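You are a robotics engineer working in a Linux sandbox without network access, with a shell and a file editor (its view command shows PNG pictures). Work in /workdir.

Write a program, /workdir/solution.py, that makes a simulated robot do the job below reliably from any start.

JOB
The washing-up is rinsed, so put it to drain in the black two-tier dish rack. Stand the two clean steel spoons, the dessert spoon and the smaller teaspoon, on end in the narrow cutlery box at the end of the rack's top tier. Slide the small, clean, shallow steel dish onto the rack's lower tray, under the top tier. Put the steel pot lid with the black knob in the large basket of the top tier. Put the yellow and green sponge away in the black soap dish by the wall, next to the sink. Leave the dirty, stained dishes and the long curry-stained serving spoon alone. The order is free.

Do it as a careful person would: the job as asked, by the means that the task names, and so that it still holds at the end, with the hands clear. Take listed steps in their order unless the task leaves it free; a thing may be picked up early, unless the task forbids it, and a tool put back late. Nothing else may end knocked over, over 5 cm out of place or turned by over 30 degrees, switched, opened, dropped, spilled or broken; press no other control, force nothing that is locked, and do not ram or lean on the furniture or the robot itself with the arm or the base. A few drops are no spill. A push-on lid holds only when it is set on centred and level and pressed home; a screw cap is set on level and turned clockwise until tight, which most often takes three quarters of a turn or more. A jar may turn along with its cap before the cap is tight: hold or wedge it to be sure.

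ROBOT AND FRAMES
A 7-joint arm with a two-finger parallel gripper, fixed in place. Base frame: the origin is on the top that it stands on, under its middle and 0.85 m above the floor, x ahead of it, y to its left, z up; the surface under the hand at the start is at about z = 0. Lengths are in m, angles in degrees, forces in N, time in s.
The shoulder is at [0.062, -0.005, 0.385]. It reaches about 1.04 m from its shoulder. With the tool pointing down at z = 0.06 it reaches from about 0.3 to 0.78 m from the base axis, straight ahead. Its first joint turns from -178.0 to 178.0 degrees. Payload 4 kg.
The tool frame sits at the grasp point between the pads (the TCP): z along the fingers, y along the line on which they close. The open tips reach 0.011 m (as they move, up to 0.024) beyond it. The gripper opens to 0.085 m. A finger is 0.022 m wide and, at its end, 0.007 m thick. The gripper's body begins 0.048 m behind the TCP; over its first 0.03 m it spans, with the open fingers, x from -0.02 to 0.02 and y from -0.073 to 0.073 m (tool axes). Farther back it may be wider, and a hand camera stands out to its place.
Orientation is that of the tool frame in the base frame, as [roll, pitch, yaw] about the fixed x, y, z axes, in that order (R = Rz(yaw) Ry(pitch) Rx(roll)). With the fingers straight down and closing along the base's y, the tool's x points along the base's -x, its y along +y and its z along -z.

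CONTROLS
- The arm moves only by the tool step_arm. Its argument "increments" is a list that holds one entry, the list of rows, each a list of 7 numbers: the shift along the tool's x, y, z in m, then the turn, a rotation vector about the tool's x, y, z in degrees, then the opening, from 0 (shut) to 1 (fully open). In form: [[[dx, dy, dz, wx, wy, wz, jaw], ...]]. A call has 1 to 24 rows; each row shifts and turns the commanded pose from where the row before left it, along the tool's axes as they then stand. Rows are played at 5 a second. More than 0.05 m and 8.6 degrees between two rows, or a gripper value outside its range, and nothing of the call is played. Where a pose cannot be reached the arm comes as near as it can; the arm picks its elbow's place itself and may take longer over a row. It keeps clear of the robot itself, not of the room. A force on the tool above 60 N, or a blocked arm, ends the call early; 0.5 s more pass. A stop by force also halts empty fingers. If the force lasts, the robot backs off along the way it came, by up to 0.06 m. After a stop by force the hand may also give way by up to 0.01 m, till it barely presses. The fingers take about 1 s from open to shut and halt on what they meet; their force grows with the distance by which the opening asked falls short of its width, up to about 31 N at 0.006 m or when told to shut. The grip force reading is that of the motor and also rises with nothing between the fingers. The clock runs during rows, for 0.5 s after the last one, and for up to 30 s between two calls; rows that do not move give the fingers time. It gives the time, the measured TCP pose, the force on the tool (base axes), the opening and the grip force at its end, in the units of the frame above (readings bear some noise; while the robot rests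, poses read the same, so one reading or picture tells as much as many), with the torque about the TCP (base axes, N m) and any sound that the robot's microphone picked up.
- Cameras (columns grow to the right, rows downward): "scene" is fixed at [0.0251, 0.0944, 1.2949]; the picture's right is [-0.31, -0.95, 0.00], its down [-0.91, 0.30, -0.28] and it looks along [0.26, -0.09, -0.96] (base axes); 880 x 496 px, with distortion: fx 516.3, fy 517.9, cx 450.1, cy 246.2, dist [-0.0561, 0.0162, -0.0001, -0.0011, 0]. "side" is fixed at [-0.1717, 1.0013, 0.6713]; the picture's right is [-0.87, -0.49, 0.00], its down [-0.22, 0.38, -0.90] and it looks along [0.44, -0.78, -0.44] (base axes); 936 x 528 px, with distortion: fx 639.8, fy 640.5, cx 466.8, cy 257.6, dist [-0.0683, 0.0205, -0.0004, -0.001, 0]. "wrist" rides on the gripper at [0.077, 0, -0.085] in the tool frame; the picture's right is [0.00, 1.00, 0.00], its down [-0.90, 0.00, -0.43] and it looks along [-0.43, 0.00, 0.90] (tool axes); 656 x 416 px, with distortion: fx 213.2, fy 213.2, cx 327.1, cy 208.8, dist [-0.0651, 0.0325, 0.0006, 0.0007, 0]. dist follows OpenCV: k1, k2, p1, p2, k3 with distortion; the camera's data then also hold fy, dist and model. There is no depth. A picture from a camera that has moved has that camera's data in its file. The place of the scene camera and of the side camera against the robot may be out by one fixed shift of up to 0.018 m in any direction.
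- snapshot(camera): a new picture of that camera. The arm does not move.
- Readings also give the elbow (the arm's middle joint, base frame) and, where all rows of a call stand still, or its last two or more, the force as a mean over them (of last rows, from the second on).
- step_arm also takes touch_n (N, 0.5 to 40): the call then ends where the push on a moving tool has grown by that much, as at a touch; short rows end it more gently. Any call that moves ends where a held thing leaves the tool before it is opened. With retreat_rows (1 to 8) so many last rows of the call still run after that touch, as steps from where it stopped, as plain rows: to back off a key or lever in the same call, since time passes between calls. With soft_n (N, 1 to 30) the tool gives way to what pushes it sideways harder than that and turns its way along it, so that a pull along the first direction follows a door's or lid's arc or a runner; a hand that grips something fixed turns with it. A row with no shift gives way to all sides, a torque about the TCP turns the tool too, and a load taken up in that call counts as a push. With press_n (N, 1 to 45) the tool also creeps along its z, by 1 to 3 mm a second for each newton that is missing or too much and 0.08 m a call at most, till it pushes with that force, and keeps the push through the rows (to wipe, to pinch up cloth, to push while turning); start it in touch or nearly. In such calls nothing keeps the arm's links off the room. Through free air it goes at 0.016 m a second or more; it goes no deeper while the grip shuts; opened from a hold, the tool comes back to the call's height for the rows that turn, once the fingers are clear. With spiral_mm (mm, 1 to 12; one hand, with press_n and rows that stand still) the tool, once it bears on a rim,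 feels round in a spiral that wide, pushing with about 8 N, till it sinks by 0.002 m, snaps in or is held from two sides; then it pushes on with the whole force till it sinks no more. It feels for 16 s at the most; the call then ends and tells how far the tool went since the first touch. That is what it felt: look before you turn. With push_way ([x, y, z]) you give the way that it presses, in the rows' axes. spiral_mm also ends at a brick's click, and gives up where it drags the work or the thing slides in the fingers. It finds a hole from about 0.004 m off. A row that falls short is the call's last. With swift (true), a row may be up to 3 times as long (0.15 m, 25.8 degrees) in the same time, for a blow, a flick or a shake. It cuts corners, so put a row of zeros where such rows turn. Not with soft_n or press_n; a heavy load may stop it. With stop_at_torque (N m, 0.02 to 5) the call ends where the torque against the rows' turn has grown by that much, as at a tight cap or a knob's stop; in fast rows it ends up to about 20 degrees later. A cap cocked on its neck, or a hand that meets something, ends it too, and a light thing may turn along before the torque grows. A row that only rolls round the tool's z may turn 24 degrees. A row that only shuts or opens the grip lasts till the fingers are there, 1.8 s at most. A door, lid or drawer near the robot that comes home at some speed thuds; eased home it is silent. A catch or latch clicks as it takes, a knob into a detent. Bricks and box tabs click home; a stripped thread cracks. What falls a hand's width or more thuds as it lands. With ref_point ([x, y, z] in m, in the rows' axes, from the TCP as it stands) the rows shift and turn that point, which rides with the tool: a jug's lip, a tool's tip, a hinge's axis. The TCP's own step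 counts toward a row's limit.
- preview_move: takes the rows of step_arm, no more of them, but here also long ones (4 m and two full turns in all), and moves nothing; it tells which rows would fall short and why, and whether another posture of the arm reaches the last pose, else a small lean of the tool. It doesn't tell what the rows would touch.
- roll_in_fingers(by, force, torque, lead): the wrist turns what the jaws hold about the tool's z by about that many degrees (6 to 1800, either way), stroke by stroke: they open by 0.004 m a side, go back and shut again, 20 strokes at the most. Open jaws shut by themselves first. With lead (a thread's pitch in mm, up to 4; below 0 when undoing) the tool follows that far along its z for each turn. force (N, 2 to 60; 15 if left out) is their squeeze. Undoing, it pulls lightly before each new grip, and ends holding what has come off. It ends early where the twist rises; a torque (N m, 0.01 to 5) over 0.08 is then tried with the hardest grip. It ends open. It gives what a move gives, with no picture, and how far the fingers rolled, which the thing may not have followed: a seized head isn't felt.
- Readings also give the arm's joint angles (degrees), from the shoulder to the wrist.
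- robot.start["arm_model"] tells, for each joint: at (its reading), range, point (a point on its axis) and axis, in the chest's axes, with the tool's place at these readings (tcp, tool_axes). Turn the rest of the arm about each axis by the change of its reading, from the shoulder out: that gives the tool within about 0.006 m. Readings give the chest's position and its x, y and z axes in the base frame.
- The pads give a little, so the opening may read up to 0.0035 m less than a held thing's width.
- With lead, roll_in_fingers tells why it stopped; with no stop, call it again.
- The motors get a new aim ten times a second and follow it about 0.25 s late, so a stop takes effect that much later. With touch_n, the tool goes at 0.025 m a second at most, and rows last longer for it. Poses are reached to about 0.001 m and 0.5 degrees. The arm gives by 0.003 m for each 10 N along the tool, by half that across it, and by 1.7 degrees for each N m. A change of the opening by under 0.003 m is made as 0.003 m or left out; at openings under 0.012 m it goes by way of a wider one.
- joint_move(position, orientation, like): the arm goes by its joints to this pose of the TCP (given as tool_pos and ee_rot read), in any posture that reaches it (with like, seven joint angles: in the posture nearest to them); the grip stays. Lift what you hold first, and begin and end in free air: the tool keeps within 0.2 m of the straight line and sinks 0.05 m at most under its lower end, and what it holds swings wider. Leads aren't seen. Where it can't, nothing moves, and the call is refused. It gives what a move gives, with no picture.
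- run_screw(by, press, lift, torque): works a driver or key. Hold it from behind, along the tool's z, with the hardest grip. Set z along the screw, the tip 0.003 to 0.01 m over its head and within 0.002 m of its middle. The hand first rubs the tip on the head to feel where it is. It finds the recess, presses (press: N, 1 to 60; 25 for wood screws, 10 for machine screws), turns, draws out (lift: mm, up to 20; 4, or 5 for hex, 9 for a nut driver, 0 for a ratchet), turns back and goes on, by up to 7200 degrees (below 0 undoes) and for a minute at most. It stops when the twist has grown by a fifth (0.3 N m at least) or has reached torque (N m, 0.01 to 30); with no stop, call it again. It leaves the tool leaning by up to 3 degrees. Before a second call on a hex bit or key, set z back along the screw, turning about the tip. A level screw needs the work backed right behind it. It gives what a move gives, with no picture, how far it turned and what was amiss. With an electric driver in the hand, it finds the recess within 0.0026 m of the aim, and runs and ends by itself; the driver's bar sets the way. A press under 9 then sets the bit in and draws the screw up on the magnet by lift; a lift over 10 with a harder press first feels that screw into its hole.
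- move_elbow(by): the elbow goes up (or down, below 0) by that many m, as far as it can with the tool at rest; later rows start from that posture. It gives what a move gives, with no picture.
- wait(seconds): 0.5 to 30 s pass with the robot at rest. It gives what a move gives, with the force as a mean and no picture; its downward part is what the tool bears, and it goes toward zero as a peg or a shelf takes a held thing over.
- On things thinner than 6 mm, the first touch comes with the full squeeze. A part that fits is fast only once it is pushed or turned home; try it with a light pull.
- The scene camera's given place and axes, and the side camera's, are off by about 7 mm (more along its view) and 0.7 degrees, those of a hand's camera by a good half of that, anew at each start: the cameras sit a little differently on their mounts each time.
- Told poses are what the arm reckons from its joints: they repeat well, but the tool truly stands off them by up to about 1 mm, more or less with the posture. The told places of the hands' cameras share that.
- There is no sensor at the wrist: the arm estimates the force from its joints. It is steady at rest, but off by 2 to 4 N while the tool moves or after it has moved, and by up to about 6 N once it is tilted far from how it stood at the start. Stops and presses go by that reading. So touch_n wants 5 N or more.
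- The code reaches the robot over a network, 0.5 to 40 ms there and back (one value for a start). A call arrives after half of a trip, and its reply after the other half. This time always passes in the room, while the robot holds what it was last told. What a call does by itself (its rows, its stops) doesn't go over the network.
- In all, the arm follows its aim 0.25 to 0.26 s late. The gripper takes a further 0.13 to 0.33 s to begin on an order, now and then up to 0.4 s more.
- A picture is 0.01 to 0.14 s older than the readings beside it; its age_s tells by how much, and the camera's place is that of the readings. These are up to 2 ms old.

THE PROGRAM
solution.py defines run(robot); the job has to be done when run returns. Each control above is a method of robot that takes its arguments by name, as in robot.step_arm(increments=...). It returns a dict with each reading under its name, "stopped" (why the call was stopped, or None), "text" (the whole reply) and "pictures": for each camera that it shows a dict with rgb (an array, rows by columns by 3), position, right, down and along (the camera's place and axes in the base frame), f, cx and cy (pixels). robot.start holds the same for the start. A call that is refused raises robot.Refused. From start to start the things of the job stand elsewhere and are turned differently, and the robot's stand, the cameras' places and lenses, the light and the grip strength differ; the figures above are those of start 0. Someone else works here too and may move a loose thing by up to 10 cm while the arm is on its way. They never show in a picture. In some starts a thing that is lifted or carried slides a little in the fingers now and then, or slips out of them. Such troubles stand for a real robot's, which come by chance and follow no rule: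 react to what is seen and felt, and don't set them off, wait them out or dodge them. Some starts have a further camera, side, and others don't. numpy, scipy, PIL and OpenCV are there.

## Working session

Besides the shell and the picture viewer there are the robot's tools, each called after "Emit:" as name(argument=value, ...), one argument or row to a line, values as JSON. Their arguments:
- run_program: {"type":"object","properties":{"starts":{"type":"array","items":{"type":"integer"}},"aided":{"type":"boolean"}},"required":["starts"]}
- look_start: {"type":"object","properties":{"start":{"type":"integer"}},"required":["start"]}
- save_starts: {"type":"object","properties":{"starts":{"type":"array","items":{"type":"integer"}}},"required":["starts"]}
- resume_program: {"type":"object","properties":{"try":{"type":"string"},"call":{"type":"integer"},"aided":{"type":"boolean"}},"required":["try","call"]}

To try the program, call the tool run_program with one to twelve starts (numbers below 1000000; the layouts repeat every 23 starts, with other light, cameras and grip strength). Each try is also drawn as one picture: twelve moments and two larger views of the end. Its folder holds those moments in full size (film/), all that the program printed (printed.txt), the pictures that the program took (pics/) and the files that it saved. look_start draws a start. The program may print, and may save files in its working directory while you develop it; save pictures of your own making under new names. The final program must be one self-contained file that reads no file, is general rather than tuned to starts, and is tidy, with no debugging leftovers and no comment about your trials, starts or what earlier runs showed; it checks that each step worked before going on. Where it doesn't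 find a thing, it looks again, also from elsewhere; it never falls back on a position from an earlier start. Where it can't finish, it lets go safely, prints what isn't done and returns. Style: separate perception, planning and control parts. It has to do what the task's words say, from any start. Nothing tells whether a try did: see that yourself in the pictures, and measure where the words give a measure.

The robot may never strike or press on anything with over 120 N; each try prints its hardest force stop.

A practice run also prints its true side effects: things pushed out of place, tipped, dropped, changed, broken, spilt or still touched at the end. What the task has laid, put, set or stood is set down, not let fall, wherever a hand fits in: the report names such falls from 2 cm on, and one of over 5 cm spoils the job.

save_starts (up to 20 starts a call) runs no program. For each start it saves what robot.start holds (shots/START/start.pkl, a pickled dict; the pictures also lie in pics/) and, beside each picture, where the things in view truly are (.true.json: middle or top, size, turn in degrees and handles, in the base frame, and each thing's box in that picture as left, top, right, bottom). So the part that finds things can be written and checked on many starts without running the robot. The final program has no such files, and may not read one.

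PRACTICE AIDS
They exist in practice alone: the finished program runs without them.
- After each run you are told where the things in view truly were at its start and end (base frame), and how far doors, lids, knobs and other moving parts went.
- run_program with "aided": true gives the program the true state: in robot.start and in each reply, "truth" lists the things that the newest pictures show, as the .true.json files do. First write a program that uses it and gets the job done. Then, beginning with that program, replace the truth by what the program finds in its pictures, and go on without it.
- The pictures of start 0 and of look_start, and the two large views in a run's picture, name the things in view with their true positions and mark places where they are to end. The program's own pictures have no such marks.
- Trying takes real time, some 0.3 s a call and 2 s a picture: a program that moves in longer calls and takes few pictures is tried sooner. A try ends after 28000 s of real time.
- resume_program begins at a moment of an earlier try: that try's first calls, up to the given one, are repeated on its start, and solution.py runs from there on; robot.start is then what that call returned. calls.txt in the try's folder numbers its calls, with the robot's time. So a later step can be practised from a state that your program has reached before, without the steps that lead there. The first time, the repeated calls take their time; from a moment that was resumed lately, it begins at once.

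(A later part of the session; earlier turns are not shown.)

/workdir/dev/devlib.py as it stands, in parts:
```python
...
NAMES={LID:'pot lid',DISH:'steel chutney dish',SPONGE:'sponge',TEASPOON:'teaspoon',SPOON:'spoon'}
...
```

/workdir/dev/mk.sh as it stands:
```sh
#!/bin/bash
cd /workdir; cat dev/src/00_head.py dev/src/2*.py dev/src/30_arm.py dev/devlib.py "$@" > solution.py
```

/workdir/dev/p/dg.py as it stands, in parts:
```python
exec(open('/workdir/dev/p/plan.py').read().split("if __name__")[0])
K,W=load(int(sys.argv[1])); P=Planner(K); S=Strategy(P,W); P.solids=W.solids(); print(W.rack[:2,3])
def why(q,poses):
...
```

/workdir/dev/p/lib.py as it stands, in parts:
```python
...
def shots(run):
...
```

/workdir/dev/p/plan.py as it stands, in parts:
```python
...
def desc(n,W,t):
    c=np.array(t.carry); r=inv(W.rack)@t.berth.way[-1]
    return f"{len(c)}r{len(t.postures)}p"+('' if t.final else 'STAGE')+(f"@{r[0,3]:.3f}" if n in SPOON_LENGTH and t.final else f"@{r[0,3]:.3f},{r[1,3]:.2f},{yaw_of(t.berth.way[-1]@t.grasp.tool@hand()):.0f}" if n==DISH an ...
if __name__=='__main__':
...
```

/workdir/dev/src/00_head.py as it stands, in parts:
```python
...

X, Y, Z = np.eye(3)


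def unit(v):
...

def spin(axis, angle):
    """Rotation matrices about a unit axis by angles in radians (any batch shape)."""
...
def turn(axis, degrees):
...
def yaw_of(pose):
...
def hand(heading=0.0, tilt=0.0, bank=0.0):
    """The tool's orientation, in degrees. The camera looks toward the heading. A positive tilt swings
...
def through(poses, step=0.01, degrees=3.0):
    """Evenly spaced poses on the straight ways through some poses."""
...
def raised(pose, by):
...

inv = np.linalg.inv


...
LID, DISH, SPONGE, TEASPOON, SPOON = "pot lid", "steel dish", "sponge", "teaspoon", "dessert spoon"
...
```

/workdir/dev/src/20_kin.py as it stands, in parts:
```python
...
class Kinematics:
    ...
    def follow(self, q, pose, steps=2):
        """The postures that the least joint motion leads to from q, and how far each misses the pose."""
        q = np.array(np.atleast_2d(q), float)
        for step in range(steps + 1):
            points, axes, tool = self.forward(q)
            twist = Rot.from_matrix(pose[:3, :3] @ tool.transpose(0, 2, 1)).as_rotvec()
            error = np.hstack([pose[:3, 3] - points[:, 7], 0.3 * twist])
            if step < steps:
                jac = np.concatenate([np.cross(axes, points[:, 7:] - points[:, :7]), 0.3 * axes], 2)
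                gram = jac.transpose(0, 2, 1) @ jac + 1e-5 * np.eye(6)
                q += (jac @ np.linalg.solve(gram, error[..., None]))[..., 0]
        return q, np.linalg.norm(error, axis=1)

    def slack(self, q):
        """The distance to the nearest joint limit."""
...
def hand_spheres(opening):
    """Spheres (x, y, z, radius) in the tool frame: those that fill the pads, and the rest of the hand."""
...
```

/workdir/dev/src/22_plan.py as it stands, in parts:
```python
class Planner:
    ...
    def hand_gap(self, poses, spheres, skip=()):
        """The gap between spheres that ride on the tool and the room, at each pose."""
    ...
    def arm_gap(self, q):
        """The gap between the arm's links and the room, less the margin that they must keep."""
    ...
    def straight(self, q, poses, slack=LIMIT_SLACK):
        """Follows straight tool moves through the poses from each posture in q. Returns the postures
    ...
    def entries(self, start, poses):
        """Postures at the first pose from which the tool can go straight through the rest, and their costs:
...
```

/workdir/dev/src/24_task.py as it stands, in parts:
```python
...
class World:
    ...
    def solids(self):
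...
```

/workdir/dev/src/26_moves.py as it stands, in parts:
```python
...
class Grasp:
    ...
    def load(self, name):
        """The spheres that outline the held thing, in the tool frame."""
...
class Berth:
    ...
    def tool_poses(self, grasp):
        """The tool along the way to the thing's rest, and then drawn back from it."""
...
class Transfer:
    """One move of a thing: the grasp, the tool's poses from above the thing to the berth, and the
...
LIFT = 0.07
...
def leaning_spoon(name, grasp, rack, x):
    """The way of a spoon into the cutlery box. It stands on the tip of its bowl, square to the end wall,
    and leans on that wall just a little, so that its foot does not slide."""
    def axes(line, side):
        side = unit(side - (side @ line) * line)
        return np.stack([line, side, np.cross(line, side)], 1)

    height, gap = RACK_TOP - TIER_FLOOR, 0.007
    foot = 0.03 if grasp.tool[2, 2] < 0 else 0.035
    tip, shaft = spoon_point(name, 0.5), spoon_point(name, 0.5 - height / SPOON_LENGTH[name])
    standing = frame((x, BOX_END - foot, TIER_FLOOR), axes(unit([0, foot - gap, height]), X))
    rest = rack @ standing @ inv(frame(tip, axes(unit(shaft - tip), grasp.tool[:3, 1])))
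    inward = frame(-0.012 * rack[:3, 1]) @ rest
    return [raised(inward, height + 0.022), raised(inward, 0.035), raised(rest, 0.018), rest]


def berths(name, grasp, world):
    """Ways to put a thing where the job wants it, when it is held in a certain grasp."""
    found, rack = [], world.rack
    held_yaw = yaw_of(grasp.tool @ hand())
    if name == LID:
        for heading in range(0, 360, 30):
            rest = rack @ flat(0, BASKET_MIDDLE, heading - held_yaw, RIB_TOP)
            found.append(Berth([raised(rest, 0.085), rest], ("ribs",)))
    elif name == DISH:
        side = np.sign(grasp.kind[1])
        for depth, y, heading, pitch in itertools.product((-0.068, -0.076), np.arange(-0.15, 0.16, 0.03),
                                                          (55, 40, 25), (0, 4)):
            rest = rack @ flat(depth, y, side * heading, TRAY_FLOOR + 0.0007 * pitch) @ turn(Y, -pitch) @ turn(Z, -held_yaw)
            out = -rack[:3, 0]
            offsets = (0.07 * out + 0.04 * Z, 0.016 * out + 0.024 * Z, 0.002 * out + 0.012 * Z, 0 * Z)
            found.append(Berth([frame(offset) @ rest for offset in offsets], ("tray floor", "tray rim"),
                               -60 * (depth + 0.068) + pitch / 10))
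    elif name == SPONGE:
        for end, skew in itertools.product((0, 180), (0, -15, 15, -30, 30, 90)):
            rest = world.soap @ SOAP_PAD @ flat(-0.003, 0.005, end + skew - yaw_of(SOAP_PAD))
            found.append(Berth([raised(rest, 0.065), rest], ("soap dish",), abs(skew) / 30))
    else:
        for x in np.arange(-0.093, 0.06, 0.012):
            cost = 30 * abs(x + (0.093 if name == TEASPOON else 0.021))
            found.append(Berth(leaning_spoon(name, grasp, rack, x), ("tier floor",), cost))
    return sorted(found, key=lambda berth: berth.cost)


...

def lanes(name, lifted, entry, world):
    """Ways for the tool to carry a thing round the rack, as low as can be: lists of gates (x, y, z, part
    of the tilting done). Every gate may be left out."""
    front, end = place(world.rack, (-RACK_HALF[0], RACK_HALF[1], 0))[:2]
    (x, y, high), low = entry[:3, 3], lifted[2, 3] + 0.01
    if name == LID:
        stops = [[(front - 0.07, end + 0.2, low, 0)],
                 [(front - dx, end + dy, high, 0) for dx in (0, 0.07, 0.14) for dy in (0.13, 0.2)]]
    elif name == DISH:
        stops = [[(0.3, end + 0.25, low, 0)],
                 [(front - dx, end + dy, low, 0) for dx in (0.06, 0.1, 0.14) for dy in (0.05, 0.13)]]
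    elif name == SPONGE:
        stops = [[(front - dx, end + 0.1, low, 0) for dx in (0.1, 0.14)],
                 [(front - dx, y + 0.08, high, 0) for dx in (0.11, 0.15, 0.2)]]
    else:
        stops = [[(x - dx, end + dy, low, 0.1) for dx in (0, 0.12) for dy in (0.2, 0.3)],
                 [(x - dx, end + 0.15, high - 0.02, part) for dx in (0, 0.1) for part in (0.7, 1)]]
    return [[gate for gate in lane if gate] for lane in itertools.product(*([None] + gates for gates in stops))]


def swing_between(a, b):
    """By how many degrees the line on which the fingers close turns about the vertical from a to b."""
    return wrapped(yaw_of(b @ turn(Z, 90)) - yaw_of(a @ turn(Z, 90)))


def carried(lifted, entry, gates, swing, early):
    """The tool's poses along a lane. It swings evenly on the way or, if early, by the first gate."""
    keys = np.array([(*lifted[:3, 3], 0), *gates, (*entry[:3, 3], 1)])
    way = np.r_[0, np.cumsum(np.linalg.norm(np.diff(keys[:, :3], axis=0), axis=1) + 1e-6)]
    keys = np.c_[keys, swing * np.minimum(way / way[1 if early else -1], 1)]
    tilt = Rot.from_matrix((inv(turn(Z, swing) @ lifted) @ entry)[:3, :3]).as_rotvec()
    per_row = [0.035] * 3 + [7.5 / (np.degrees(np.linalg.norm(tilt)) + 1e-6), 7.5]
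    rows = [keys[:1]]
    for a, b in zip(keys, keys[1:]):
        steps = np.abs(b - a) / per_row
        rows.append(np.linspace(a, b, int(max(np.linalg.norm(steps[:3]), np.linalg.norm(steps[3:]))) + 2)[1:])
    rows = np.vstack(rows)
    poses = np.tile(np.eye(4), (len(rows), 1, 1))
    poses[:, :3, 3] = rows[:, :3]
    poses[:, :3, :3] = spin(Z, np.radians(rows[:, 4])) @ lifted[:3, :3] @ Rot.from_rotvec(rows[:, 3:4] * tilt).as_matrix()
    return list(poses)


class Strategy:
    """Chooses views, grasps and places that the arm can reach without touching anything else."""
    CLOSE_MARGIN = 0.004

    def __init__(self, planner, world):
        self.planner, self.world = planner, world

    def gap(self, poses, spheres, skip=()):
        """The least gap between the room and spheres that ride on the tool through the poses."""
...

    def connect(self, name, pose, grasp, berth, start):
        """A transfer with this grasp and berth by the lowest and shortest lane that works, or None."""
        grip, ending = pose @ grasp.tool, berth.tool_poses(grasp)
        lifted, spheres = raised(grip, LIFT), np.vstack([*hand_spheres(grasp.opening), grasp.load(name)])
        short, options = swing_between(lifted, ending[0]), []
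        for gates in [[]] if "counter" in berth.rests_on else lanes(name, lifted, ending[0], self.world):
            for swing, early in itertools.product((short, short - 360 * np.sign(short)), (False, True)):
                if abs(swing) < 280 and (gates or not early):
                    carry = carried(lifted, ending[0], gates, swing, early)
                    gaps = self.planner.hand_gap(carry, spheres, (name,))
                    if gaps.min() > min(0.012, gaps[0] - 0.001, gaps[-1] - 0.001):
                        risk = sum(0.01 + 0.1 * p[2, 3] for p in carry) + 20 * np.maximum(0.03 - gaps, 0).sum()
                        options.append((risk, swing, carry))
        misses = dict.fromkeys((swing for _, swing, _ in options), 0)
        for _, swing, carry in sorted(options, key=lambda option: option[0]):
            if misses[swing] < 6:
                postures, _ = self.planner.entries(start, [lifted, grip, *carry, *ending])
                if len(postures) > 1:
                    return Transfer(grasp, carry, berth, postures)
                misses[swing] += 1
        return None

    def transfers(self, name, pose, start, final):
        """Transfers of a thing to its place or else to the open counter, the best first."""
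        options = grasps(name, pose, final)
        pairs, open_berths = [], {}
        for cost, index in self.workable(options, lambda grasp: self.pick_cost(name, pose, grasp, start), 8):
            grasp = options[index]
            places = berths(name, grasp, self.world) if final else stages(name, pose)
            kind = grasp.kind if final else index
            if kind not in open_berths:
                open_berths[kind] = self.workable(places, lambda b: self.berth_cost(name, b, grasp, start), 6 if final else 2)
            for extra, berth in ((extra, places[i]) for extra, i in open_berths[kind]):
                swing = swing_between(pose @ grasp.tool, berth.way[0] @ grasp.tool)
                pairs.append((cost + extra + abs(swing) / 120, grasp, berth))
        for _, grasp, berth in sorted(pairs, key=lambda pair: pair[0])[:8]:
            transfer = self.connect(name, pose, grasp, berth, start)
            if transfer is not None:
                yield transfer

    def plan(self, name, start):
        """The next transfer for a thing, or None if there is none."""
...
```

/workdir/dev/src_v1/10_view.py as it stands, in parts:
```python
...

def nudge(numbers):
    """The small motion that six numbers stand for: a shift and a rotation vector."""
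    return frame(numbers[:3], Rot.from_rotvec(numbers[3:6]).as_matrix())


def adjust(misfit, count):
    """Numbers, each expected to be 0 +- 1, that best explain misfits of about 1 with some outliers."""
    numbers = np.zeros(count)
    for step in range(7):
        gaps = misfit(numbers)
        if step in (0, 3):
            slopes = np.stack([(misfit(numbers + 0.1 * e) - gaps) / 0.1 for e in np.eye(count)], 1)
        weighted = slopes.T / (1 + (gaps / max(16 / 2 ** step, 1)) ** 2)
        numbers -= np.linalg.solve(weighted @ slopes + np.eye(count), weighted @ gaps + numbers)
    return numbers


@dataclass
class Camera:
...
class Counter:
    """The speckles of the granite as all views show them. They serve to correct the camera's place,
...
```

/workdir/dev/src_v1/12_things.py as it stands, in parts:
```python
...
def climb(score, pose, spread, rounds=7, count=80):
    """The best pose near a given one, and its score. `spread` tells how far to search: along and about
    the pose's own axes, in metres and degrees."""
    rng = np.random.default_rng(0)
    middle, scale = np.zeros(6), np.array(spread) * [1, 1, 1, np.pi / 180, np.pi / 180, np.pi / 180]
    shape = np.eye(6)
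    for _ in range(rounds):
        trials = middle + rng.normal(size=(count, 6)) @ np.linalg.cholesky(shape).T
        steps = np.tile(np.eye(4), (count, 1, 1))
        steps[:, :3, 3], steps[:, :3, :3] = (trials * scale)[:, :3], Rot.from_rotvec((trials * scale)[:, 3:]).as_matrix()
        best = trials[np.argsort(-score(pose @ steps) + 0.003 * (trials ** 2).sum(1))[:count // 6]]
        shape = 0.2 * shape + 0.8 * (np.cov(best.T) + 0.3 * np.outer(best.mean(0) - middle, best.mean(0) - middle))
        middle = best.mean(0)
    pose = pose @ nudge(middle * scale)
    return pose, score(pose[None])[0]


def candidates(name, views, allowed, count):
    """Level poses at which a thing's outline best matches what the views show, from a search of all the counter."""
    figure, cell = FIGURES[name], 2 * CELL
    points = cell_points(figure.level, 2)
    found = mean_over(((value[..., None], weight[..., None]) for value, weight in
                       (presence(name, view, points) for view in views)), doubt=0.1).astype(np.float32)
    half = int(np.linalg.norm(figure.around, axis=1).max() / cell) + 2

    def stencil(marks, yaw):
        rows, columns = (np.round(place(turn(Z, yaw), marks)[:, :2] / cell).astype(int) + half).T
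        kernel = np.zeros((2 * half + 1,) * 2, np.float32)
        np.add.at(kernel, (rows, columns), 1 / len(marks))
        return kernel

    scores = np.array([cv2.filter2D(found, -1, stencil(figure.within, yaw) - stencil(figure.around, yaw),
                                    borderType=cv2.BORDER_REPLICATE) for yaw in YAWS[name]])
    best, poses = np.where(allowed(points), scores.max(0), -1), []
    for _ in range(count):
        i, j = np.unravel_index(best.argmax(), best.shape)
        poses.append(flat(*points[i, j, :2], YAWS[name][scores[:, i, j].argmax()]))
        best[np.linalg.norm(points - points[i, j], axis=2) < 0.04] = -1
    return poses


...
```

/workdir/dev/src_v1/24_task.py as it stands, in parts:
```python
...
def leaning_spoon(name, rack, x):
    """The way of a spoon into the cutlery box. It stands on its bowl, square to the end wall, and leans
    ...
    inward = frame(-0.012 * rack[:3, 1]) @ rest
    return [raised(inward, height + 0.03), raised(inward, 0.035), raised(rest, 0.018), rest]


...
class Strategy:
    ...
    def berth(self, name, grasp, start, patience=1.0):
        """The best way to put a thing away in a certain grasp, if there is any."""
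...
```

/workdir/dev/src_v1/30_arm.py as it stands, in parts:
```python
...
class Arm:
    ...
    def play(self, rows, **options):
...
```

```bash
cd /workdir; export OMP_NUM_THREADS=1 OPENBLAS_NUM_THREADS=1; python3 - <<'E'
p='dev/src/20_kin.py'; s=open(p).read()
s=s.replace('''        """The postures that the least joint motion leads to from q, and how far each misses the pose."""''','''        """The postures that the least joint motion leads to from q, and how far each misses its pose."""''')
s=s.replace("Rot.from_matrix(pose[:3, :3] @ tool.transpose(0, 2, 1)).as_rotvec()\n            error = np.hstack([pose[:3, 3] - points[:, 7], 0.3 * twist])",
"np.cross(tool, pose[..., :3, :3], axis=-2).sum(-1) / 2\n            error = np.hstack([pose[..., :3, 3] - points[:, 7], 0.3 * twist])")
open(p,'w').write(s)
p='dev/src/26_moves.py'; s=open(p).read()
a=s.index("def lanes("); b=s.index("def swing_between")
s=s[:a]+s[b:]
a=s.index("def carried("); b=s.index("class Strategy")
s=s[:a]+'''def carried(lifted, entry, bends, count):
    """The tool's poses (n, count, 4, 4) on ways from one pose to another. Each way is given by a row of
    numbers: whether it swings the long way round, and how it departs from the straight way at two gates
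    in its place, in the part of the tilting done and in the part of the swing done."""
    short = swing_between(lifted, entry)
    swing = np.radians(short - 360 * np.sign(short) * (bends[:, :1] > 0.8) * (abs(short) > 80))
    tilt = Rot.from_matrix((inv(turn(Z, short) @ lifted) @ entry)[:3, :3]).as_rotvec()
    t = np.arange(1, count + 1) / count
    tents = np.stack([np.interp(t, np.linspace(0, 1, 4), np.eye(4)[gate]) for gate in (1, 2)], 1)
    aside = tents @ (bends[:, 1:11].reshape(-1, 2, 5) * [0.09, 0.09, 0.06, 0.2, 0.2])
    poses = np.tile(np.eye(4), (len(bends), count, 1, 1))
    poses[..., :3, 3] = lifted[:3, 3] + t[:, None] * (entry - lifted)[:3, 3] + aside[..., :3]
    poses[..., :3, :3] = (spin(Z, swing * (t + aside[..., 4])) @ lifted[:3, :3]
                          @ spin(unit(tilt), np.linalg.norm(tilt) * (t + aside[..., 3])))
    return poses


'''+s[b:]
a=s.index("    def connect("); b=s.index("    def transfers(")
s=s[:a]+'''    def carry_costs(self, name, spheres, postures, ways, ending):
        """What it costs to carry a thing along each of some ways from each of some postures. A good way
        is short and low, stays clear of the room and leaves the joints some play."""
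        kin, q, cost = self.planner.kin, postures, 0
        for pose in [*ways.transpose(1, 0, 2, 3), *ending]:
            moved, miss = kin.follow(q, pose, steps=1)
            spare, jump = np.minimum(kin.slack(moved), moved[:, 5]), np.abs(moved - q).max(1)
            cost = cost + 0.3 * jump + 3 * np.maximum(jump - 0.25, 0) + 20 * np.maximum(miss - 0.01, 0)
            cost += np.clip(1 - spare / 0.2, 0, 4) ** 2 / 2 + np.clip(1 - self.planner.arm_gap(moved) / 0.02, 0, 4) ** 2 / 2
            q = moved
        gaps = self.planner.hand_gap(ways.reshape(-1, 4, 4), spheres, (name,)).reshape(len(q), -1)
        steps = np.linalg.norm(np.diff(ways[..., :3, 3], axis=1), axis=2)
        return cost + (np.clip(1 - gaps / 0.03, 0, 4) ** 2).sum(1) + ((1 + 8 * ways[:, 1:, 2, 3]) * steps).sum(1)

    def connect(self, name, pose, grasp, berth, start):
        """A transfer with this grasp and berth, or None if no way between them is found."""
        grip, ending = pose @ grasp.tool, berth.tool_poses(grasp)
        lifted, spheres = raised(grip, LIFT), np.vstack([*hand_spheres(grasp.opening), grasp.load(name)])
        postures = self.planner.straight(self.planner.kin.postures(lifted), [lifted, grip])[0]

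        def costs(bends):
            chosen = np.clip((0.5 + 0.25 * bends[:, 11]) * len(postures), 0, len(postures) - 1).astype(int)
            return self.carry_costs(name, spheres[::3], postures[chosen], carried(lifted, ending[0], bends, 21),
                                    through(ending, 0.06, 12))

        carry = list(carried(lifted, ending[0], least(costs, 12, rounds=10, count=90)[None], 3)[0])
        gaps = self.planner.hand_gap(through([lifted, *carry]), spheres, (name,))
        if gaps.min() < min(0.01, gaps[0] - 0.001, gaps[-1] - 0.001):
            return None
        postures, _ = self.planner.entries(start, [lifted, grip, lifted, *carry, *ending])
        return Transfer(grasp, carry, berth, postures) if len(postures) > 1 else None

'''+s[b:]
open(p,'w').write(s)
p='dev/src/12_things.py'; s=open(p).read()
a=s.index("    rng = np.random.default_rng(0)\n    middle, scale"); b=s.index("def candidates")
s=s[:a]+'''    scale = np.array(spread) * [1, 1, 1, np.pi / 180, np.pi / 180, np.pi / 180]
    numbers = least(lambda trials: 0.003 * (trials ** 2).sum(1) - score(pose @ nudge(trials * scale)), 6, rounds, count)
    pose = pose @ nudge(numbers * scale)
    return pose, score(pose[None])[0]


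'''+s[b:]
open(p,'w').write(s)
p='dev/src/10_view.py'; s=open(p).read()
a=s.index("def nudge"); b=s.index("def adjust")
s=s[:a]+s[b:]
open(p,'w').write(s)
p='dev/src/00_head.py'; s=open(p).read()
s=s.replace('''inv = np.linalg.inv
''','''def nudge(numbers):
    """The small motions that rows of six numbers stand for: a shift and a rotation vector."""
    motion = np.tile(np.eye(4), (*np.shape(numbers)[:-1], 1, 1))
    motion[..., :3, 3], motion[..., :3, :3] = numbers[..., :3], Rot.from_rotvec(numbers[..., 3:]).as_matrix()
    return motion


def least(costs, size, rounds, count):
    """Numbers, each of about 0 +- 1, with the least cost, by drawing trials ever closer to the best ones."""
    rng = np.random.default_rng(0)
    middle, shape = np.zeros(size), np.eye(size)
    for _ in range(rounds):
        trials = middle + rng.normal(size=(count, size)) @ np.linalg.cholesky(shape).T
        best = trials[np.argsort(costs(trials))[:count // 6]]
        gain = best.mean(0) - middle
        middle, shape = middle + gain, 0.25 * shape + 0.75 * (np.cov(best.T) + 0.4 * np.outer(gain, gain))
    return middle
''').replace("X, Y, Z = np.eye(3)\n","X, Y, Z = np.eye(3)\ninv = np.linalg.inv\n")
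open(p,'w').write(s)
p='dev/p/plan.py'; s=open(p).read()
s=s.replace('''return f"{len(c)}r{len(t.postures)}p"''','''return f"z{c[0,2,3]*100:.0f},{c[1,2,3]*100:.0f}:{len(t.postures)}p"''')
open(p,'w').write(s)
E
(timeout 500 python3 dev/p/plan.py 0 1 2 3 4 5 > /tmp/a.txt 2>&1 & timeout 500 python3 dev/p/plan.py 6 7 8 9 10 11 > /tmp/b.txt 2>&1; wait); cat /tmp/a.txt /tmp/b.txt
```

```text
0 z12,12:19pSTAGE>z15,37:17p(12s) z19,13:7p@-0.068,0.00,55(2s) z7,20:12p(1s) z7,8:13pSTAGE>z24,43:7p@-0.081(23s) z20,44:6p@-0.021(1s)
1 z15,37:13p(7s) z19,15:9p@-0.068,0.03,55(2s) z21,23:14p(1s) z9,9:19pSTAGE>z19,44:12p@-0.093(11s) z16,45:4p@-0.021(1s)
2 z12,12:19pSTAGE>z17,37:16p(11s) z8,12:8p@-0.068,0.00,55(2s) z20,23:3pSTAGE>z11,13:5p(3s) z8,8:18pSTAGE>z24,44:8p@-0.069(7s) z18,46:7p@-0.021(1s)
3 z16,37:15p(4s) z9,12:8p@-0.068,0.00,55(2s) z8,13:9p(2s) z7,8:19pSTAGE>z21,42:11p@-0.093(6s) NONE(26s)
4 z11,11:18pSTAGE>z23,36:16p(11s) z17,12:7p@-0.068,0.00,55(2s) z8,17:10p(1s) z21,44:15p@-0.093(1s) NONE(27s)
5 z11,11:16pSTAGE>z25,36:9p(10s) z9,13:6p@-0.068,0.00,55(2s) z8,12:3p(1s) NONE(27s) NONE(19s)
6 z12,12:14pSTAGE>z21,36:14p(12s) z20,13:9p@-0.068,0.03,55(4s) z7,7:19pSTAGE>z22,20:16p(4s) z23,41:17p@-0.093(1s) z7,7:12pSTAGE>z21,45:9p@-0.009(7s)
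7 NONE(8s) z19,13:7p@-0.068,0.00,55(2s) z9,18:3p(1s) NONE(22s) NONE(20s)
8 NONE(7s) z7,12:9p@-0.068,0.03,55(1s) z9,12:19p(1s) z22,43:14p@-0.093(1s) z24,44:13p@-0.021(1s)
9 z11,11:19pSTAGE>z15,38:19p(11s) z15,12:9p@-0.068,0.03,55(2s) z7,7:19pSTAGE>z7,11:16p(8s) z26,44:11p@-0.093(2s) z25,45:9p@-0.033(2s)
10 z12,12:19pSTAGE>z19,37:18p(21s) z16,18:8p@-0.068,0.00,55(2s) z6,7:19pSTAGE>z9,11:5p(8s) z8,8:19pSTAGE>z24,44:13p@-0.081(5s) NONE(32s)
11 z15,36:13p(5s) z19,16:9p@-0.068,0.03,55(2s) z7,6:19pSTAGE>z24,23:11p(11s) z8,8:19pSTAGE>z21,43:8p@-0.093(9s) z7,7:7pSTAGE>z21,45:12p@-0.021(12s)
```

```bash
cd /workdir; export OMP_NUM_THREADS=1 OPENBLAS_NUM_THREADS=1; cat > dev/p/dg4.py <<'E'
exec(open('/workdir/dev/p/dg.py').read().split("for n in (DISH")[0])
import collections
def connect(self,name,pose,grasp,berth,start):
    grip, ending = pose @ grasp.tool, berth.tool_poses(grasp)
    lifted, spheres = raised(grip, LIFT), np.vstack([*hand_spheres(grasp.opening), grasp.load(name)])
    old=least; rec={}
    def l2(c,*a,**k):
        r=old(c,*a,**k); rec['c']=c(r[None])[0]; rec['r']=r; return r
    globals()['least']=l2; t=C0(self,name,pose,grasp,berth,start); globals()['least']=old
    carry=list(carried(lifted,ending[0],rec['r'][None],3)[0]); w=through([lifted,*carry]); gaps=P.hand_gap(w,spheres,(name,))
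    print(' ',grasp.kind,round(yaw_of(grip@hand())),'->',round(yaw_of(ending[0]@hand())),ending[0][:2,3].round(2),'cost',rec['c'].round(1),'long' if rec['r'][0]>.8 else '','gap',gaps.min().round(3),f'{gaps.argmin()}/{len(w)}','OK' if t else dict(collections.Counter(why(K.postures(lifted),[lifted,*carry,*ending])).most_common(4)),flush=True)
    return t
C0=Strategy.connect; Strategy.connect=connect
for n in NAMES:
    if n in [list(NAMES)[int(k)] for k in sys.argv[2]]:
        P.solids=W.solids(); print(n,W.things[n][:2,3],round(yaw_of(W.things[n]))); t=S.plan(n,q); print('=>',t and desc(n,W,t))
    del W.things[n]
E
python3 dev/p/dg4.py 7 034; python3 dev/p/dg4.py 0 0
```

```text
[ 0.58  -0.138]
pot lid [0.635 0.315] 0
  (0,) 180 -> 180 [ 0.58 -0.19] cost 3.6  gap 0.001 27/74 {'ok': 18, 'gap@24/27': 1}
  (0,) -150 -> -150 [ 0.58 -0.19] cost 3.6  gap 0.001 27/74 {'ok': 18, 'gap@24/27': 1}
  (0,) 150 -> 150 [ 0.58 -0.19] cost 3.6  gap 0.001 27/74 {'ok': 18, 'gap@24/27': 1}
  (0,) -120 -> -120 [ 0.58 -0.19] cost 3.6  gap 0.001 27/74 {'ok': 18, 'gap@24/27': 1}
  (0,) 120 -> 120 [ 0.58 -0.19] cost 3.6  gap 0.001 27/74 {'ok': 18, 'gap@24/27': 1}
  (0,) 90 -> 90 [ 0.58 -0.19] cost 3.6  gap 0.001 27/74 {'ok': 18, 'gap@24/27': 1}
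  (0,) -150 -> 180 [ 0.58 -0.19] cost 3.7  gap 0.002 28/76 {'ok': 19}
  (0,) 180 -> 150 [ 0.58 -0.19] cost 3.7  gap 0.002 28/76 {'ok': 19}
=> None
teaspoon [0.461 0.497] 174
  (-0.1, 180, 0) -6 -> -90 [0.33 0.43] cost 0.7  gap 0.044 18/31 OK
  (-0.32, 180, -30) -90 -> -90 [0.49 0.1 ] cost 3.1  gap 0.003 51/57 {'ok': 8, 'miss@1/26': 3, 'flip@1/26': 3, 'q7@0/26': 2}
  (-0.32, 180, -20) -90 -> -90 [0.49 0.1 ] cost 3.0  gap 0.002 50/55 {'ok': 7, 'miss@1/25': 5, 'q6@9/25': 5, 'jump@1/25': 1}
  (-0.32, 180, -30) -90 -> -90 [0.5 0.1] cost 3.2  gap -0.0 51/57 {'ok': 8, 'miss@1/26': 3, 'flip@1/26': 3, 'q7@0/26': 2}
  (-0.32, 180, -40) -90 -> -90 [0.49 0.1 ] cost 3.3  gap -0.002 54/60 {'ok': 8, 'flip@2/27': 4, 'miss@2/27': 2, 'q7@0/27': 1}
  (-0.32, 180, -20) -90 -> -90 [0.5 0.1] cost 3.1  gap 0.002 50/55 {'ok': 10, 'q6@10/26': 4, 'miss@1/26': 3, 'q6@25/26': 1}
  (-0.32, 180, -30) -90 -> -90 [0.51 0.1 ] cost 3.2  gap 0.0 51/56 {'ok': 8, 'miss@1/25': 5, 'q7@0/25': 2, 'flip@1/25': 2}
  (-0.32, 180, -40) -90 -> -90 [0.5 0.1] cost 3.3  gap -0.003 54/60 {'ok': 8, 'flip@2/27': 4, 'miss@2/27': 2, 'q7@0/27': 1}
  (-0.32, 180, -20) -90 -> -90 [0.51 0.1 ] cost 3.0  gap 0.002 49/54 {'ok': 10, 'q6@10/26': 4, 'miss@1/26': 3, 'q6@25/26': 1}
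  (-0.1, 0, 0) 174 -> 90 [0.33 0.43] cost 0.7  gap 0.044 20/31 OK
  (-0.32, 180, -30) -90 -> -90 [0.49 0.1 ] cost 3.1  gap 0.003 51/57 {'ok': 8, 'miss@1/26': 3, 'flip@1/26': 3, 'q7@0/26': 2}
  (-0.32, 180, -20) -90 -> -90 [0.49 0.1 ] cost 3.0  gap 0.002 50/55 {'ok': 7, 'miss@1/25': 5, 'q6@9/25': 5, 'jump@1/25': 1}
  (-0.32, 180, -30) -90 -> -90 [0.5 0.1] cost 3.2  gap -0.0 51/57 {'ok': 8, 'miss@1/26': 3, 'flip@1/26': 3, 'q7@0/26': 2}
  (-0.32, 180, -40) -90 -> -90 [0.49 0.1 ] cost 3.3  gap -0.002 54/60 {'ok': 8, 'flip@2/27': 4, 'miss@2/27': 2, 'q7@0/27': 1}
  (-0.32, 180, -20) -90 -> -90 [0.5 0.1] cost 3.1  gap 0.002 50/55 {'ok': 10, 'q6@10/26': 4, 'miss@1/26': 3, 'q6@25/26': 1}
  (-0.32, 180, -30) -90 -> -90 [0.51 0.1 ] cost 3.2  gap 0.0 51/56 {'ok': 8, 'miss@1/25': 5, 'q7@0/25': 2, 'flip@1/25': 2}
  (-0.32, 180, -40) -90 -> -90 [0.5 0.1] cost 3.3  gap -0.003 54/60 {'ok': 8, 'flip@2/27': 4, 'miss@2/27': 2, 'q7@0/27': 1}
  (-0.32, 180, -20) -90 -> -90 [0.51 0.1 ] cost 3.0  gap 0.002 49/54 {'ok': 10, 'q6@10/26': 4, 'miss@1/26': 3, 'q6@25/26': 1}
  (-0.1, 180, 0) -6 -> -90 [0.33 0.36] cost 0.7  gap 0.039 19/30 OK
  (-0.32, 180, -30) -90 -> -90 [0.49 0.1 ] cost 3.2  gap -0.001 47/52 {'ok': 7, 'miss@1/24': 6, 'flip@1/24': 2, 'q6@9/24': 1}
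  (-0.32, 180, -20) -90 -> -90 [0.49 0.1 ] cost 3.0 long gap 0.001 48/53 {'ok': 7, 'miss@1/26': 5, 'jump@1/26': 3, 'q6@10/26': 3}
  (-0.32, 180, -30) -90 -> -90 [0.5 0.1] cost 3.2  gap 0.0 49/54 {'ok': 7, 'miss@1/25': 3, 'flip@1/25': 3, 'jump@2/25': 1}
  (-0.32, 180, -40) -90 -> -90 [0.49 0.1 ] cost 3.5  gap -0.008 43/48 {'ok': 5, 'miss@1/24': 4, 'flip@2/24': 3, 'q7@0/24': 1}
  (-0.32, 180, -20) -90 -> -90 [0.5 0.1] cost 3.0  gap 0.001 47/52 {'ok': 7, 'miss@1/25': 5, 'jump@1/25': 3, 'q6@9/25': 3}
  (-0.32, 180, -30) -90 -> -90 [0.51 0.1 ] cost 3.2  gap -0.001 48/54 {'ok': 7, 'miss@1/24': 7, 'flip@1/24': 1, 'q6@9/24': 1}
  (-0.32, 180, -40) -90 -> -90 [0.5 0.1] cost 3.4  gap -0.009 40/46 {'ok': 5, 'miss@1/24': 4, 'flip@2/24': 2, 'q7@0/24': 1}
  (-0.32, 180, -20) -90 -> -90 [0.51 0.1 ] cost 3.0  gap 0.001 49/54 {'ok': 7, 'miss@1/26': 5, 'jump@1/26': 3, 'q6@10/26': 3}
=> None
dessert spoon [0.435 0.276] 89
  (-0.1, 180, 0) -91 -> -90 [0.4  0.42] cost 0.4 long gap 0.052 12/20 OK
  (-0.18, 180, -30) -90 -> -90 [0.56 0.1 ] cost 2.9 long gap -0.005 56/61 {'ok': 9, 'jump@1/25': 3, 'miss@1/25': 3, 'q6@10/25': 2}
  (-0.18, 180, -30) -90 -> -90 [0.55 0.1 ] cost 3.1  gap -0.005 54/59 {'ok': 10, 'miss@1/26': 3, 'q6@11/26': 3, 'jump@1/26': 2}
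  (-0.18, 180, -30) -90 -> -90 [0.57 0.1 ] cost 3.0 long gap -0.005 56/61 {'ok': 9, 'q6@11/26': 4, 'jump@1/26': 3, 'miss@1/26': 2}
  (-0.18, 180, -20) -90 -> -90 [0.56 0.09] cost 3.1 long gap -0.0 48/54 {'ok': 11, 'q6@9/24': 3, 'q6@10/24': 2, 'q6@23/24': 1}
  (-0.18, 180, -30) -90 -> -90 [0.53 0.1 ] cost 3.0  gap -0.003 58/63 {'ok': 9, 'jump@1/27': 3, 'miss@1/27': 3, 'q6@12/27': 2}
  (-0.18, 180, -40) -90 -> -90 [0.56 0.1 ] cost 3.4  gap -0.004 55/61 {'ok': 9, 'miss@1/27': 3, 'flip@1/27': 3, 'jump@2/27': 1}
  (-0.18, 180, -20) -90 -> -90 [0.55 0.09] cost 3.1  gap -0.001 49/55 {'ok': 11, 'q6@9/24': 4, 'q6@23/24': 1, 'q6@11/24': 1}
  (-0.18, 180, -30) -90 -> -90 [0.58 0.1 ] cost 3.3 long gap -0.003 50/56 {'ok': 9, 'miss@1/26': 4, 'q6@10/26': 3, 'jump@1/26': 2}
  (-0.1, 0, 0) 89 -> 90 [0.4  0.42] cost 0.4  gap 0.046 0/20 OK
  (-0.18, 180, -30) -90 -> -90 [0.56 0.1 ] cost 2.9 long gap -0.005 56/61 {'ok': 9, 'jump@1/25': 3, 'miss@1/25': 3, 'q6@10/25': 2}
  (-0.18, 180, -30) -90 -> -90 [0.55 0.1 ] cost 3.1  gap -0.005 54/59 {'ok': 10, 'miss@1/26': 3, 'q6@11/26': 3, 'jump@1/26': 2}
  (-0.18, 180, -30) -90 -> -90 [0.57 0.1 ] cost 3.0 long gap -0.005 56/61 {'ok': 9, 'q6@11/26': 4, 'jump@1/26': 3, 'miss@1/26': 2}
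  (-0.18, 180, -20) -90 -> -90 [0.56 0.09] cost 3.1 long gap -0.0 48/54 {'ok': 11, 'q6@9/24': 3, 'q6@10/24': 2, 'q6@23/24': 1}
  (-0.18, 180, -30) -90 -> -90 [0.53 0.1 ] cost 3.0  gap -0.003 58/63 {'ok': 9, 'jump@1/27': 3, 'miss@1/27': 3, 'q6@12/27': 2}
  (-0.18, 180, -40) -90 -> -90 [0.56 0.1 ] cost 3.4  gap -0.004 55/61 {'ok': 9, 'miss@1/27': 3, 'flip@1/27': 3, 'jump@2/27': 1}
  (-0.18, 180, -20) -90 -> -90 [0.55 0.09] cost 3.1  gap -0.001 49/55 {'ok': 11, 'q6@9/24': 4, 'q6@23/24': 1, 'q6@11/24': 1}
  (-0.18, 180, -30) -90 -> -90 [0.58 0.1 ] cost 3.3 long gap -0.003 50/56 {'ok': 9, 'miss@1/26': 4, 'q6@10/26': 3, 'jump@1/26': 2}
  (-0.1, 180, 0) -91 -> -90 [0.33 0.42] cost 0.5  gap 0.045 15/22 OK
  (-0.18, 180, -30) -90 -> -90 [0.56 0.1 ] cost 3.4  gap -0.004 53/59 {'ok': 8, 'miss@1/27': 6, 'flip@1/27': 2, 'q6@11/27': 2}
  (-0.18, 180, -30) -90 -> -90 [0.55 0.1 ] cost 3.3 long gap -0.004 51/57 {'ok': 7, 'miss@1/26': 7, 'flip@1/26': 2, 'q7@0/26': 1}
  (-0.18, 180, -20) -90 -> -90 [0.56 0.09] cost 3.2  gap -0.001 51/57 {'ok': 10, 'q6@9/24': 5, 'miss@1/24': 3, 'q6@13/24': 1}
  (-0.18, 180, -30) -90 -> -90 [0.57 0.1 ] cost 3.4  gap -0.004 52/58 {'ok': 8, 'miss@1/27': 6, 'flip@1/27': 2, 'q6@11/27': 2}
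  (-0.18, 180, -40) -90 -> -90 [0.56 0.1 ] cost 3.5 long gap -0.006 56/62 {'ok': 8, 'flip@2/28': 4, 'q7@0/28': 2, 'miss@2/28': 2}
  (-0.18, 180, -30) -90 -> -90 [0.53 0.1 ] cost 3.3  gap -0.003 51/57 {'ok': 7, 'miss@1/26': 7, 'flip@1/26': 2, 'q7@0/26': 1}
  (-0.18, 180, -20) -90 -> -90 [0.55 0.09] cost 3.2 long gap -0.0 50/56 {'ok': 8, 'miss@1/24': 5, 'q6@9/24': 3, 'jump@1/24': 1}
  (-0.18, 180, -40) -90 -> -90 [0.57 0.1 ] cost 3.5 long gap -0.005 56/62 {'ok': 8, 'flip@2/27': 4, 'q7@0/27': 2, 'q7@1/27': 1}
=> None
[ 0.581 -0.138]
pot lid [0.624 0.311] 0
  (0,) 180 -> 180 [ 0.58 -0.19] cost 3.5  gap 0.002 27/75 {'ok': 18, 'gap@24/27': 1}
  (0,) -150 -> -150 [ 0.58 -0.19] cost 3.5  gap 0.002 27/75 {'ok': 18, 'gap@24/27': 1}
  (0,) 150 -> 150 [ 0.58 -0.19] cost 3.5  gap 0.002 27/75 {'ok': 18, 'gap@24/27': 1}
  (0,) -120 -> -120 [ 0.58 -0.19] cost 3.5  gap 0.002 27/75 {'ok': 18, 'gap@24/27': 1}
  (0,) 120 -> 120 [ 0.58 -0.19] cost 3.5  gap 0.002 27/75 {'ok': 18, 'gap@24/27': 1}
  (0,) 90 -> 90 [ 0.58 -0.19] cost 3.5  gap 0.002 27/75 {'ok': 18, 'gap@24/27': 1}
  (0,) -150 -> 180 [ 0.58 -0.19] cost 3.7  gap 0.003 30/79 {'ok': 19}
  (0,) 180 -> 150 [ 0.58 -0.19] cost 3.7  gap 0.003 30/79 {'ok': 19}
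  (0,) -150 -> -150 [0.54 0.37] cost 0.3  gap 0.059 7/12 OK
  (0,) -150 -> -150 [ 0.58 -0.19] cost 3.6 long gap 0.011 30/79 OK
=> z12,12:19pSTAGE
```

```bash
cd /workdir; export OMP_NUM_THREADS=1 OPENBLAS_NUM_THREADS=1; python3 - <<'E'
p='dev/src/26_moves.py'; s=open(p).read()
s=s.replace("(np.clip(1 - gaps / 0.03, 0, 4) ** 2).sum(1)","2 * (np.clip(1 - gaps / 0.045, 0, 4) ** 2).sum(1)")
s=s.replace("spheres[::3], postures[chosen], carried(lifted, ending[0], bends, 21)","spheres[::2], postures[chosen], carried(lifted, ending[0], bends, 24)")
s=s.replace("raised(inward, height + 0.022)","raised(inward, height + 0.03)").replace("raised(rest, 0.085), rest], (\"ribs\",)","raised(rest, 0.095), rest], (\"ribs\",)")
open(p,'w').write(s)
E
(timeout 560 python3 dev/p/plan.py 0 1 2 3 4 5 12 13 14 15 16 17 > /tmp/a.txt 2>&1 & timeout 560 python3 dev/p/plan.py 6 7 8 9 10 11 18 19 20 21 22 > /tmp/b.txt 2>&1; wait); cat /tmp/a.txt /tmp/b.txt
```

```text
0 z13,39:13p(6s) z19,18:8p@-0.068,0.00,55(2s) z7,21:11p(1s) z8,8:17pSTAGE>z23,37:12p@-0.093(9s) z21,44:6p@-0.021(2s)
1 z16,40:12p(2s) z21,18:9p@-0.068,0.03,55(2s) z20,23:14p(2s) NONE(42s) z23,37:4p@-0.021(2s)
2 z13,44:18p(3s) z14,16:8p@-0.068,0.00,55(2s) z14,11:3pSTAGE>z17,21:3p(4s) z8,8:18pSTAGE>z22,36:12p@-0.093(9s) z22,42:6p@-0.021(2s)
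3 z15,39:14p(2s) z13,17:8p@-0.068,0.00,55(2s) z10,12:6p(1s) z8,8:19pSTAGE>z20,36:9p@-0.081(16s) NONE(37s)
4 z15,45:18p(2s) z18,18:8p@-0.068,0.00,55(2s) z9,19:9p(1s) z21,39:13p@-0.093(1s) NONE(37s)
5 z14,40:13p(3s) z10,17:6p@-0.068,0.00,55(2s) z11,16:3p(1s) z23,35:8p@-0.093(4s) NONE(37s)
12 z13,43:13p(2s) z11,16:10p@-0.068,0.03,55(7s) z9,8:15pSTAGE>z18,18:16p(4s) z9,8:17pSTAGE>z18,37:12p@-0.093(6s) z16,46:4p@-0.021(2s)
13 z14,39:16p(2s) z13,17:9p@-0.068,0.03,55(2s) z6,7:19pSTAGE>z6,12:18p(8s) NONE(0s) NONE(33s)
14 z15,39:16p(1s) z8,16:7p@-0.068,0.03,55(2s) z8,10:8pSTAGE>z7,12:16p(4s) NONE(29s) z22,37:5p@-0.021(2s)
15 z16,47:12p(6s) z19,19:9p@-0.068,0.03,55(2s) z16,23:13p(1s) NONE(28s) NONE(26s)
16 z18,38:15p(1s) z14,20:7p@-0.068,0.03,55(2s) z6,6:19pSTAGE>z12,13:18p(17s) NONE(35s) NONE(44s)
17 z15,39:17p(2s) z11,17:9p@-0.068,0.03,55(3s) z8,8:19pSTAGE>z7,12:6p(6s) NONE(36s) z20,36:5p@-0.045(2s)
6 z16,43:19p(2s) z19,17:10p@-0.068,0.03,55(4s) z8,7:19pSTAGE>z19,16:16p(4s) z19,45:17p@-0.093(1s) NONE(35s)
7 z15,47:17p(6s) z19,19:7p@-0.068,0.00,55(2s) z16,22:2p(1s) NONE(29s) NONE(29s)
8 z13,39:16p(8s) z10,16:9p@-0.068,0.03,55(2s) z16,16:19p(2s) z28,36:15p@-0.093(1s) NONE(45s)
9 z13,38:16p(3s) z17,17:9p@-0.068,0.03,55(2s) z10,19:19p(2s) z20,37:11p@-0.093(3s) z20,48:9p@-0.021(2s)
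10 z18,40:17p(2s) z13,19:8p@-0.068,0.00,55(2s) z13,19:17p(3s) z8,8:19pSTAGE>z24,36:12p@-0.081(14s) NONE(47s)
11 z16,39:12p(4s) z17,20:9p@-0.068,0.03,55(2s) z7,7:15pSTAGE>z25,29:7p(15s) z24,36:4p@-0.093(1s) z14,37:3p@-0.045(9s)
18 z13,39:11p(1s) z17,15:7p@-0.068,0.00,55(2s) z8,8:19pSTAGE>z21,22:2p(9s) NONE(29s) NONE(30s)
19 z14,39:16p(1s) z13,20:8p@-0.068,0.00,55(2s) z10,21:5p(1s) NONE(37s) z16,49:4p@-0.021(1s)
20 z14,39:14p(1s) z11,21:6p@-0.068,0.00,55(2s) z7,8:19pSTAGE>z12,17:4p(9s) NONE(27s) NONE(35s)
21 z14,39:15p(10s) z15,20:6p@-0.068,0.00,55(2s) z8,7:19pSTAGE>z14,14:6p(7s) z21,39:2p@-0.093(6s) NONE(55s)
```

```bash
cd /workdir; export OMP_NUM_THREADS=1 OPENBLAS_NUM_THREADS=1; timeout 200 python3 dev/p/dg4.py 7 4 | head -24; timeout 100 python3 dev/p/dg4.py 21 0 | head
```

```text
[ 0.58  -0.138]
dessert spoon [0.435 0.276] 89
  (-0.1, 180, 0) -91 -> -90 [0.4  0.42] cost 0.4 long gap 0.057 11/20 OK
  (-0.18, 180, -30) -90 -> -90 [0.56 0.1 ] cost 4.2  gap 0.003 54/60 {'ok': 9, 'miss@1/27': 4, 'jump@1/27': 2, 'q6@10/27': 2}
  (-0.18, 180, -30) -90 -> -90 [0.55 0.1 ] cost 4.2  gap 0.002 54/60 {'ok': 8, 'miss@1/25': 4, 'jump@1/25': 3, 'q6@9/25': 2}
  (-0.18, 180, -30) -90 -> -90 [0.57 0.1 ] cost 4.3  gap 0.002 51/57 {'ok': 7, 'miss@1/26': 6, 'jump@1/26': 3, 'q6@11/26': 1}
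  (-0.18, 180, -20) -90 -> -90 [0.56 0.09] cost 4.1 long gap 0.004 51/57 {'ok': 11, 'q6@9/24': 3, 'q6@8/24': 3, 'q6@23/24': 1}
  (-0.18, 180, -30) -90 -> -90 [0.53 0.1 ] cost 4.2  gap 0.001 55/61 {'ok': 9, 'miss@1/26': 4, 'jump@1/26': 2, 'q6@10/26': 2}
  (-0.18, 180, -20) -90 -> -90 [0.55 0.09] cost 4.0 long gap 0.006 52/58 {'ok': 11, 'q6@9/25': 4, 'q6@10/25': 2, 'q6@24/25': 1}
  (-0.18, 180, -40) -90 -> -90 [0.56 0.1 ] cost 4.5  gap 0.002 57/63 {'ok': 8, 'miss@1/27': 3, 'flip@1/27': 3, 'jump@2/27': 2}
  (-0.18, 180, -30) -90 -> -90 [0.58 0.1 ] cost 4.3 long gap 0.002 52/58 {'ok': 8, 'miss@1/26': 4, 'jump@1/26': 3, 'q6@10/26': 2}
  (-0.1, 0, 0) 89 -> 90 [0.4  0.42] cost 0.4 long gap 0.046 0/19 OK
  (-0.18, 180, -30) -90 -> -90 [0.56 0.1 ] cost 4.2  gap 0.003 54/60 {'ok': 9, 'miss@1/27': 4, 'jump@1/27': 2, 'q6@10/27': 2}
  (-0.18, 180, -30) -90 -> -90 [0.55 0.1 ] cost 4.2  gap 0.002 54/60 {'ok': 8, 'miss@1/25': 4, 'jump@1/25': 3, 'q6@9/25': 2}
  (-0.18, 180, -30) -90 -> -90 [0.57 0.1 ] cost 4.3  gap 0.002 51/57 {'ok': 7, 'miss@1/26': 6, 'jump@1/26': 3, 'q6@11/26': 1}
  (-0.18, 180, -20) -90 -> -90 [0.56 0.09] cost 4.1 long gap 0.004 51/57 {'ok': 11, 'q6@9/24': 3, 'q6@8/24': 3, 'q6@23/24': 1}
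  (-0.18, 180, -30) -90 -> -90 [0.53 0.1 ] cost 4.2  gap 0.001 55/61 {'ok': 9, 'miss@1/26': 4, 'jump@1/26': 2, 'q6@10/26': 2}
  (-0.18, 180, -20) -90 -> -90 [0.55 0.09] cost 4.0 long gap 0.006 52/58 {'ok': 11, 'q6@9/25': 4, 'q6@10/25': 2, 'q6@24/25': 1}
  (-0.18, 180, -40) -90 -> -90 [0.56 0.1 ] cost 4.5  gap 0.002 57/63 {'ok': 8, 'miss@1/27': 3, 'flip@1/27': 3, 'jump@2/27': 2}
  (-0.18, 180, -30) -90 -> -90 [0.58 0.1 ] cost 4.3 long gap 0.002 52/58 {'ok': 8, 'miss@1/26': 4, 'jump@1/26': 3, 'q6@10/26': 2}
  (-0.1, 180, 0) -91 -> -90 [0.33 0.42] cost 0.5  gap 0.052 17/22 OK
  (-0.18, 180, -30) -90 -> -90 [0.56 0.1 ] cost 4.3  gap 0.002 57/63 {'ok': 8, 'miss@1/28': 5, 'flip@1/28': 2, 'jump@2/28': 1}
  (-0.18, 180, -30) -90 -> -90 [0.55 0.1 ] cost 4.3 long gap 0.003 56/62 {'ok': 7, 'miss@1/27': 7, 'flip@1/27': 2, 'q7@0/27': 1}
  (-0.18, 180, -20) -90 -> -90 [0.56 0.09] cost 4.2  gap 0.002 52/58 {'ok': 10, 'miss@1/26': 3, 'q6@11/26': 3, 'q6@10/26': 2}
[ 0.61  -0.138]
pot lid [0.646 0.333] 0
  (0,) 180 -> 180 [ 0.61 -0.19] cost 4.8  gap 0.009 28/78 {'ok': 19}
  (0,) -150 -> -150 [ 0.61 -0.19] cost 4.8  gap 0.009 28/78 {'ok': 19}
  (0,) 150 -> 150 [ 0.61 -0.19] cost 4.8  gap 0.009 28/78 {'ok': 19}
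  (0,) -120 -> -120 [ 0.61 -0.19] cost 4.8  gap 0.009 28/78 {'ok': 19}
  (0,) 120 -> 120 [ 0.61 -0.19] cost 4.8  gap 0.009 28/78 {'ok': 19}
  (0,) 90 -> 90 [ 0.61 -0.19] cost 4.8  gap 0.009 28/78 {'ok': 19}
  (0,) -150 -> 180 [ 0.61 -0.19] cost 4.1 long gap 0.041 91/96 OK
=> z14,39:15pTraceback (most recent call last):
  File "/workdir/dev/p/dg4.py", line 16, in <module>
    P.solids=W.solids(); print(n,W.things[n][:2,3],round(yaw_of(W.things[n]))); t=S.plan(n,q); print('=>',t and desc(n,W,t))
                                                                                  ~~~~~~^^^^^
  File "26_moves", line 280, in plan
  File "26_moves", line 270, in transfers
  File "/workdir/dev/p/dg4.py", line 11, in connect
    print(' ',grasp.kind,round(yaw_of(grip@hand())),'->',round(yaw_of(ending[0]@hand())),ending[0][:2,3].round(2),'cost',rec['c'].round(1),'long' if rec['r'][0]>.8 else '','gap',gaps.min().round(3),f'{gaps.argmin()}/{len(w)}','OK' if t else dict(collections.Counter(why(K.postures(lifted),[lifted,*carry,*ending])).most_common(4)),flush=True)
    ~~~~~^^^^^^^^^^^^^^^^^^^^^^^^^^^^^^^^^^^^^^^^^^^^^^^^^^^^^^^^^^^^^^^^^^^^^^^^^^^^^^^^^^^^^^^^^^^^^^^^^^^^^^^^^^^^^^^^^^^^^^^^^^^^^^^^^^^^^^^^^^^^^^^^^^^^^^^^^^^^^^^^^^^^^^^^^^^^^^^^^^^^^^^^^^^^^^^^^^^^^^^^^^^^^^^^^^^^^^^^^^^^^^^^^^^^^^^^^^^^^^^^^^^^^^^^^^^^^^^^^^^^^^^^^^^^^^^^^^^^^^^^^^^^^^^^^^^^^^^^^^^^^^^^^^^^^^^^^^^^^^^^^^^^^^^^^^^^^
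BrokenPipeError: [Errno 32] Broken pipe
Exception ignored on flushing sys.stdout:
BrokenPipeError: [Errno 32] Broken pipe
```

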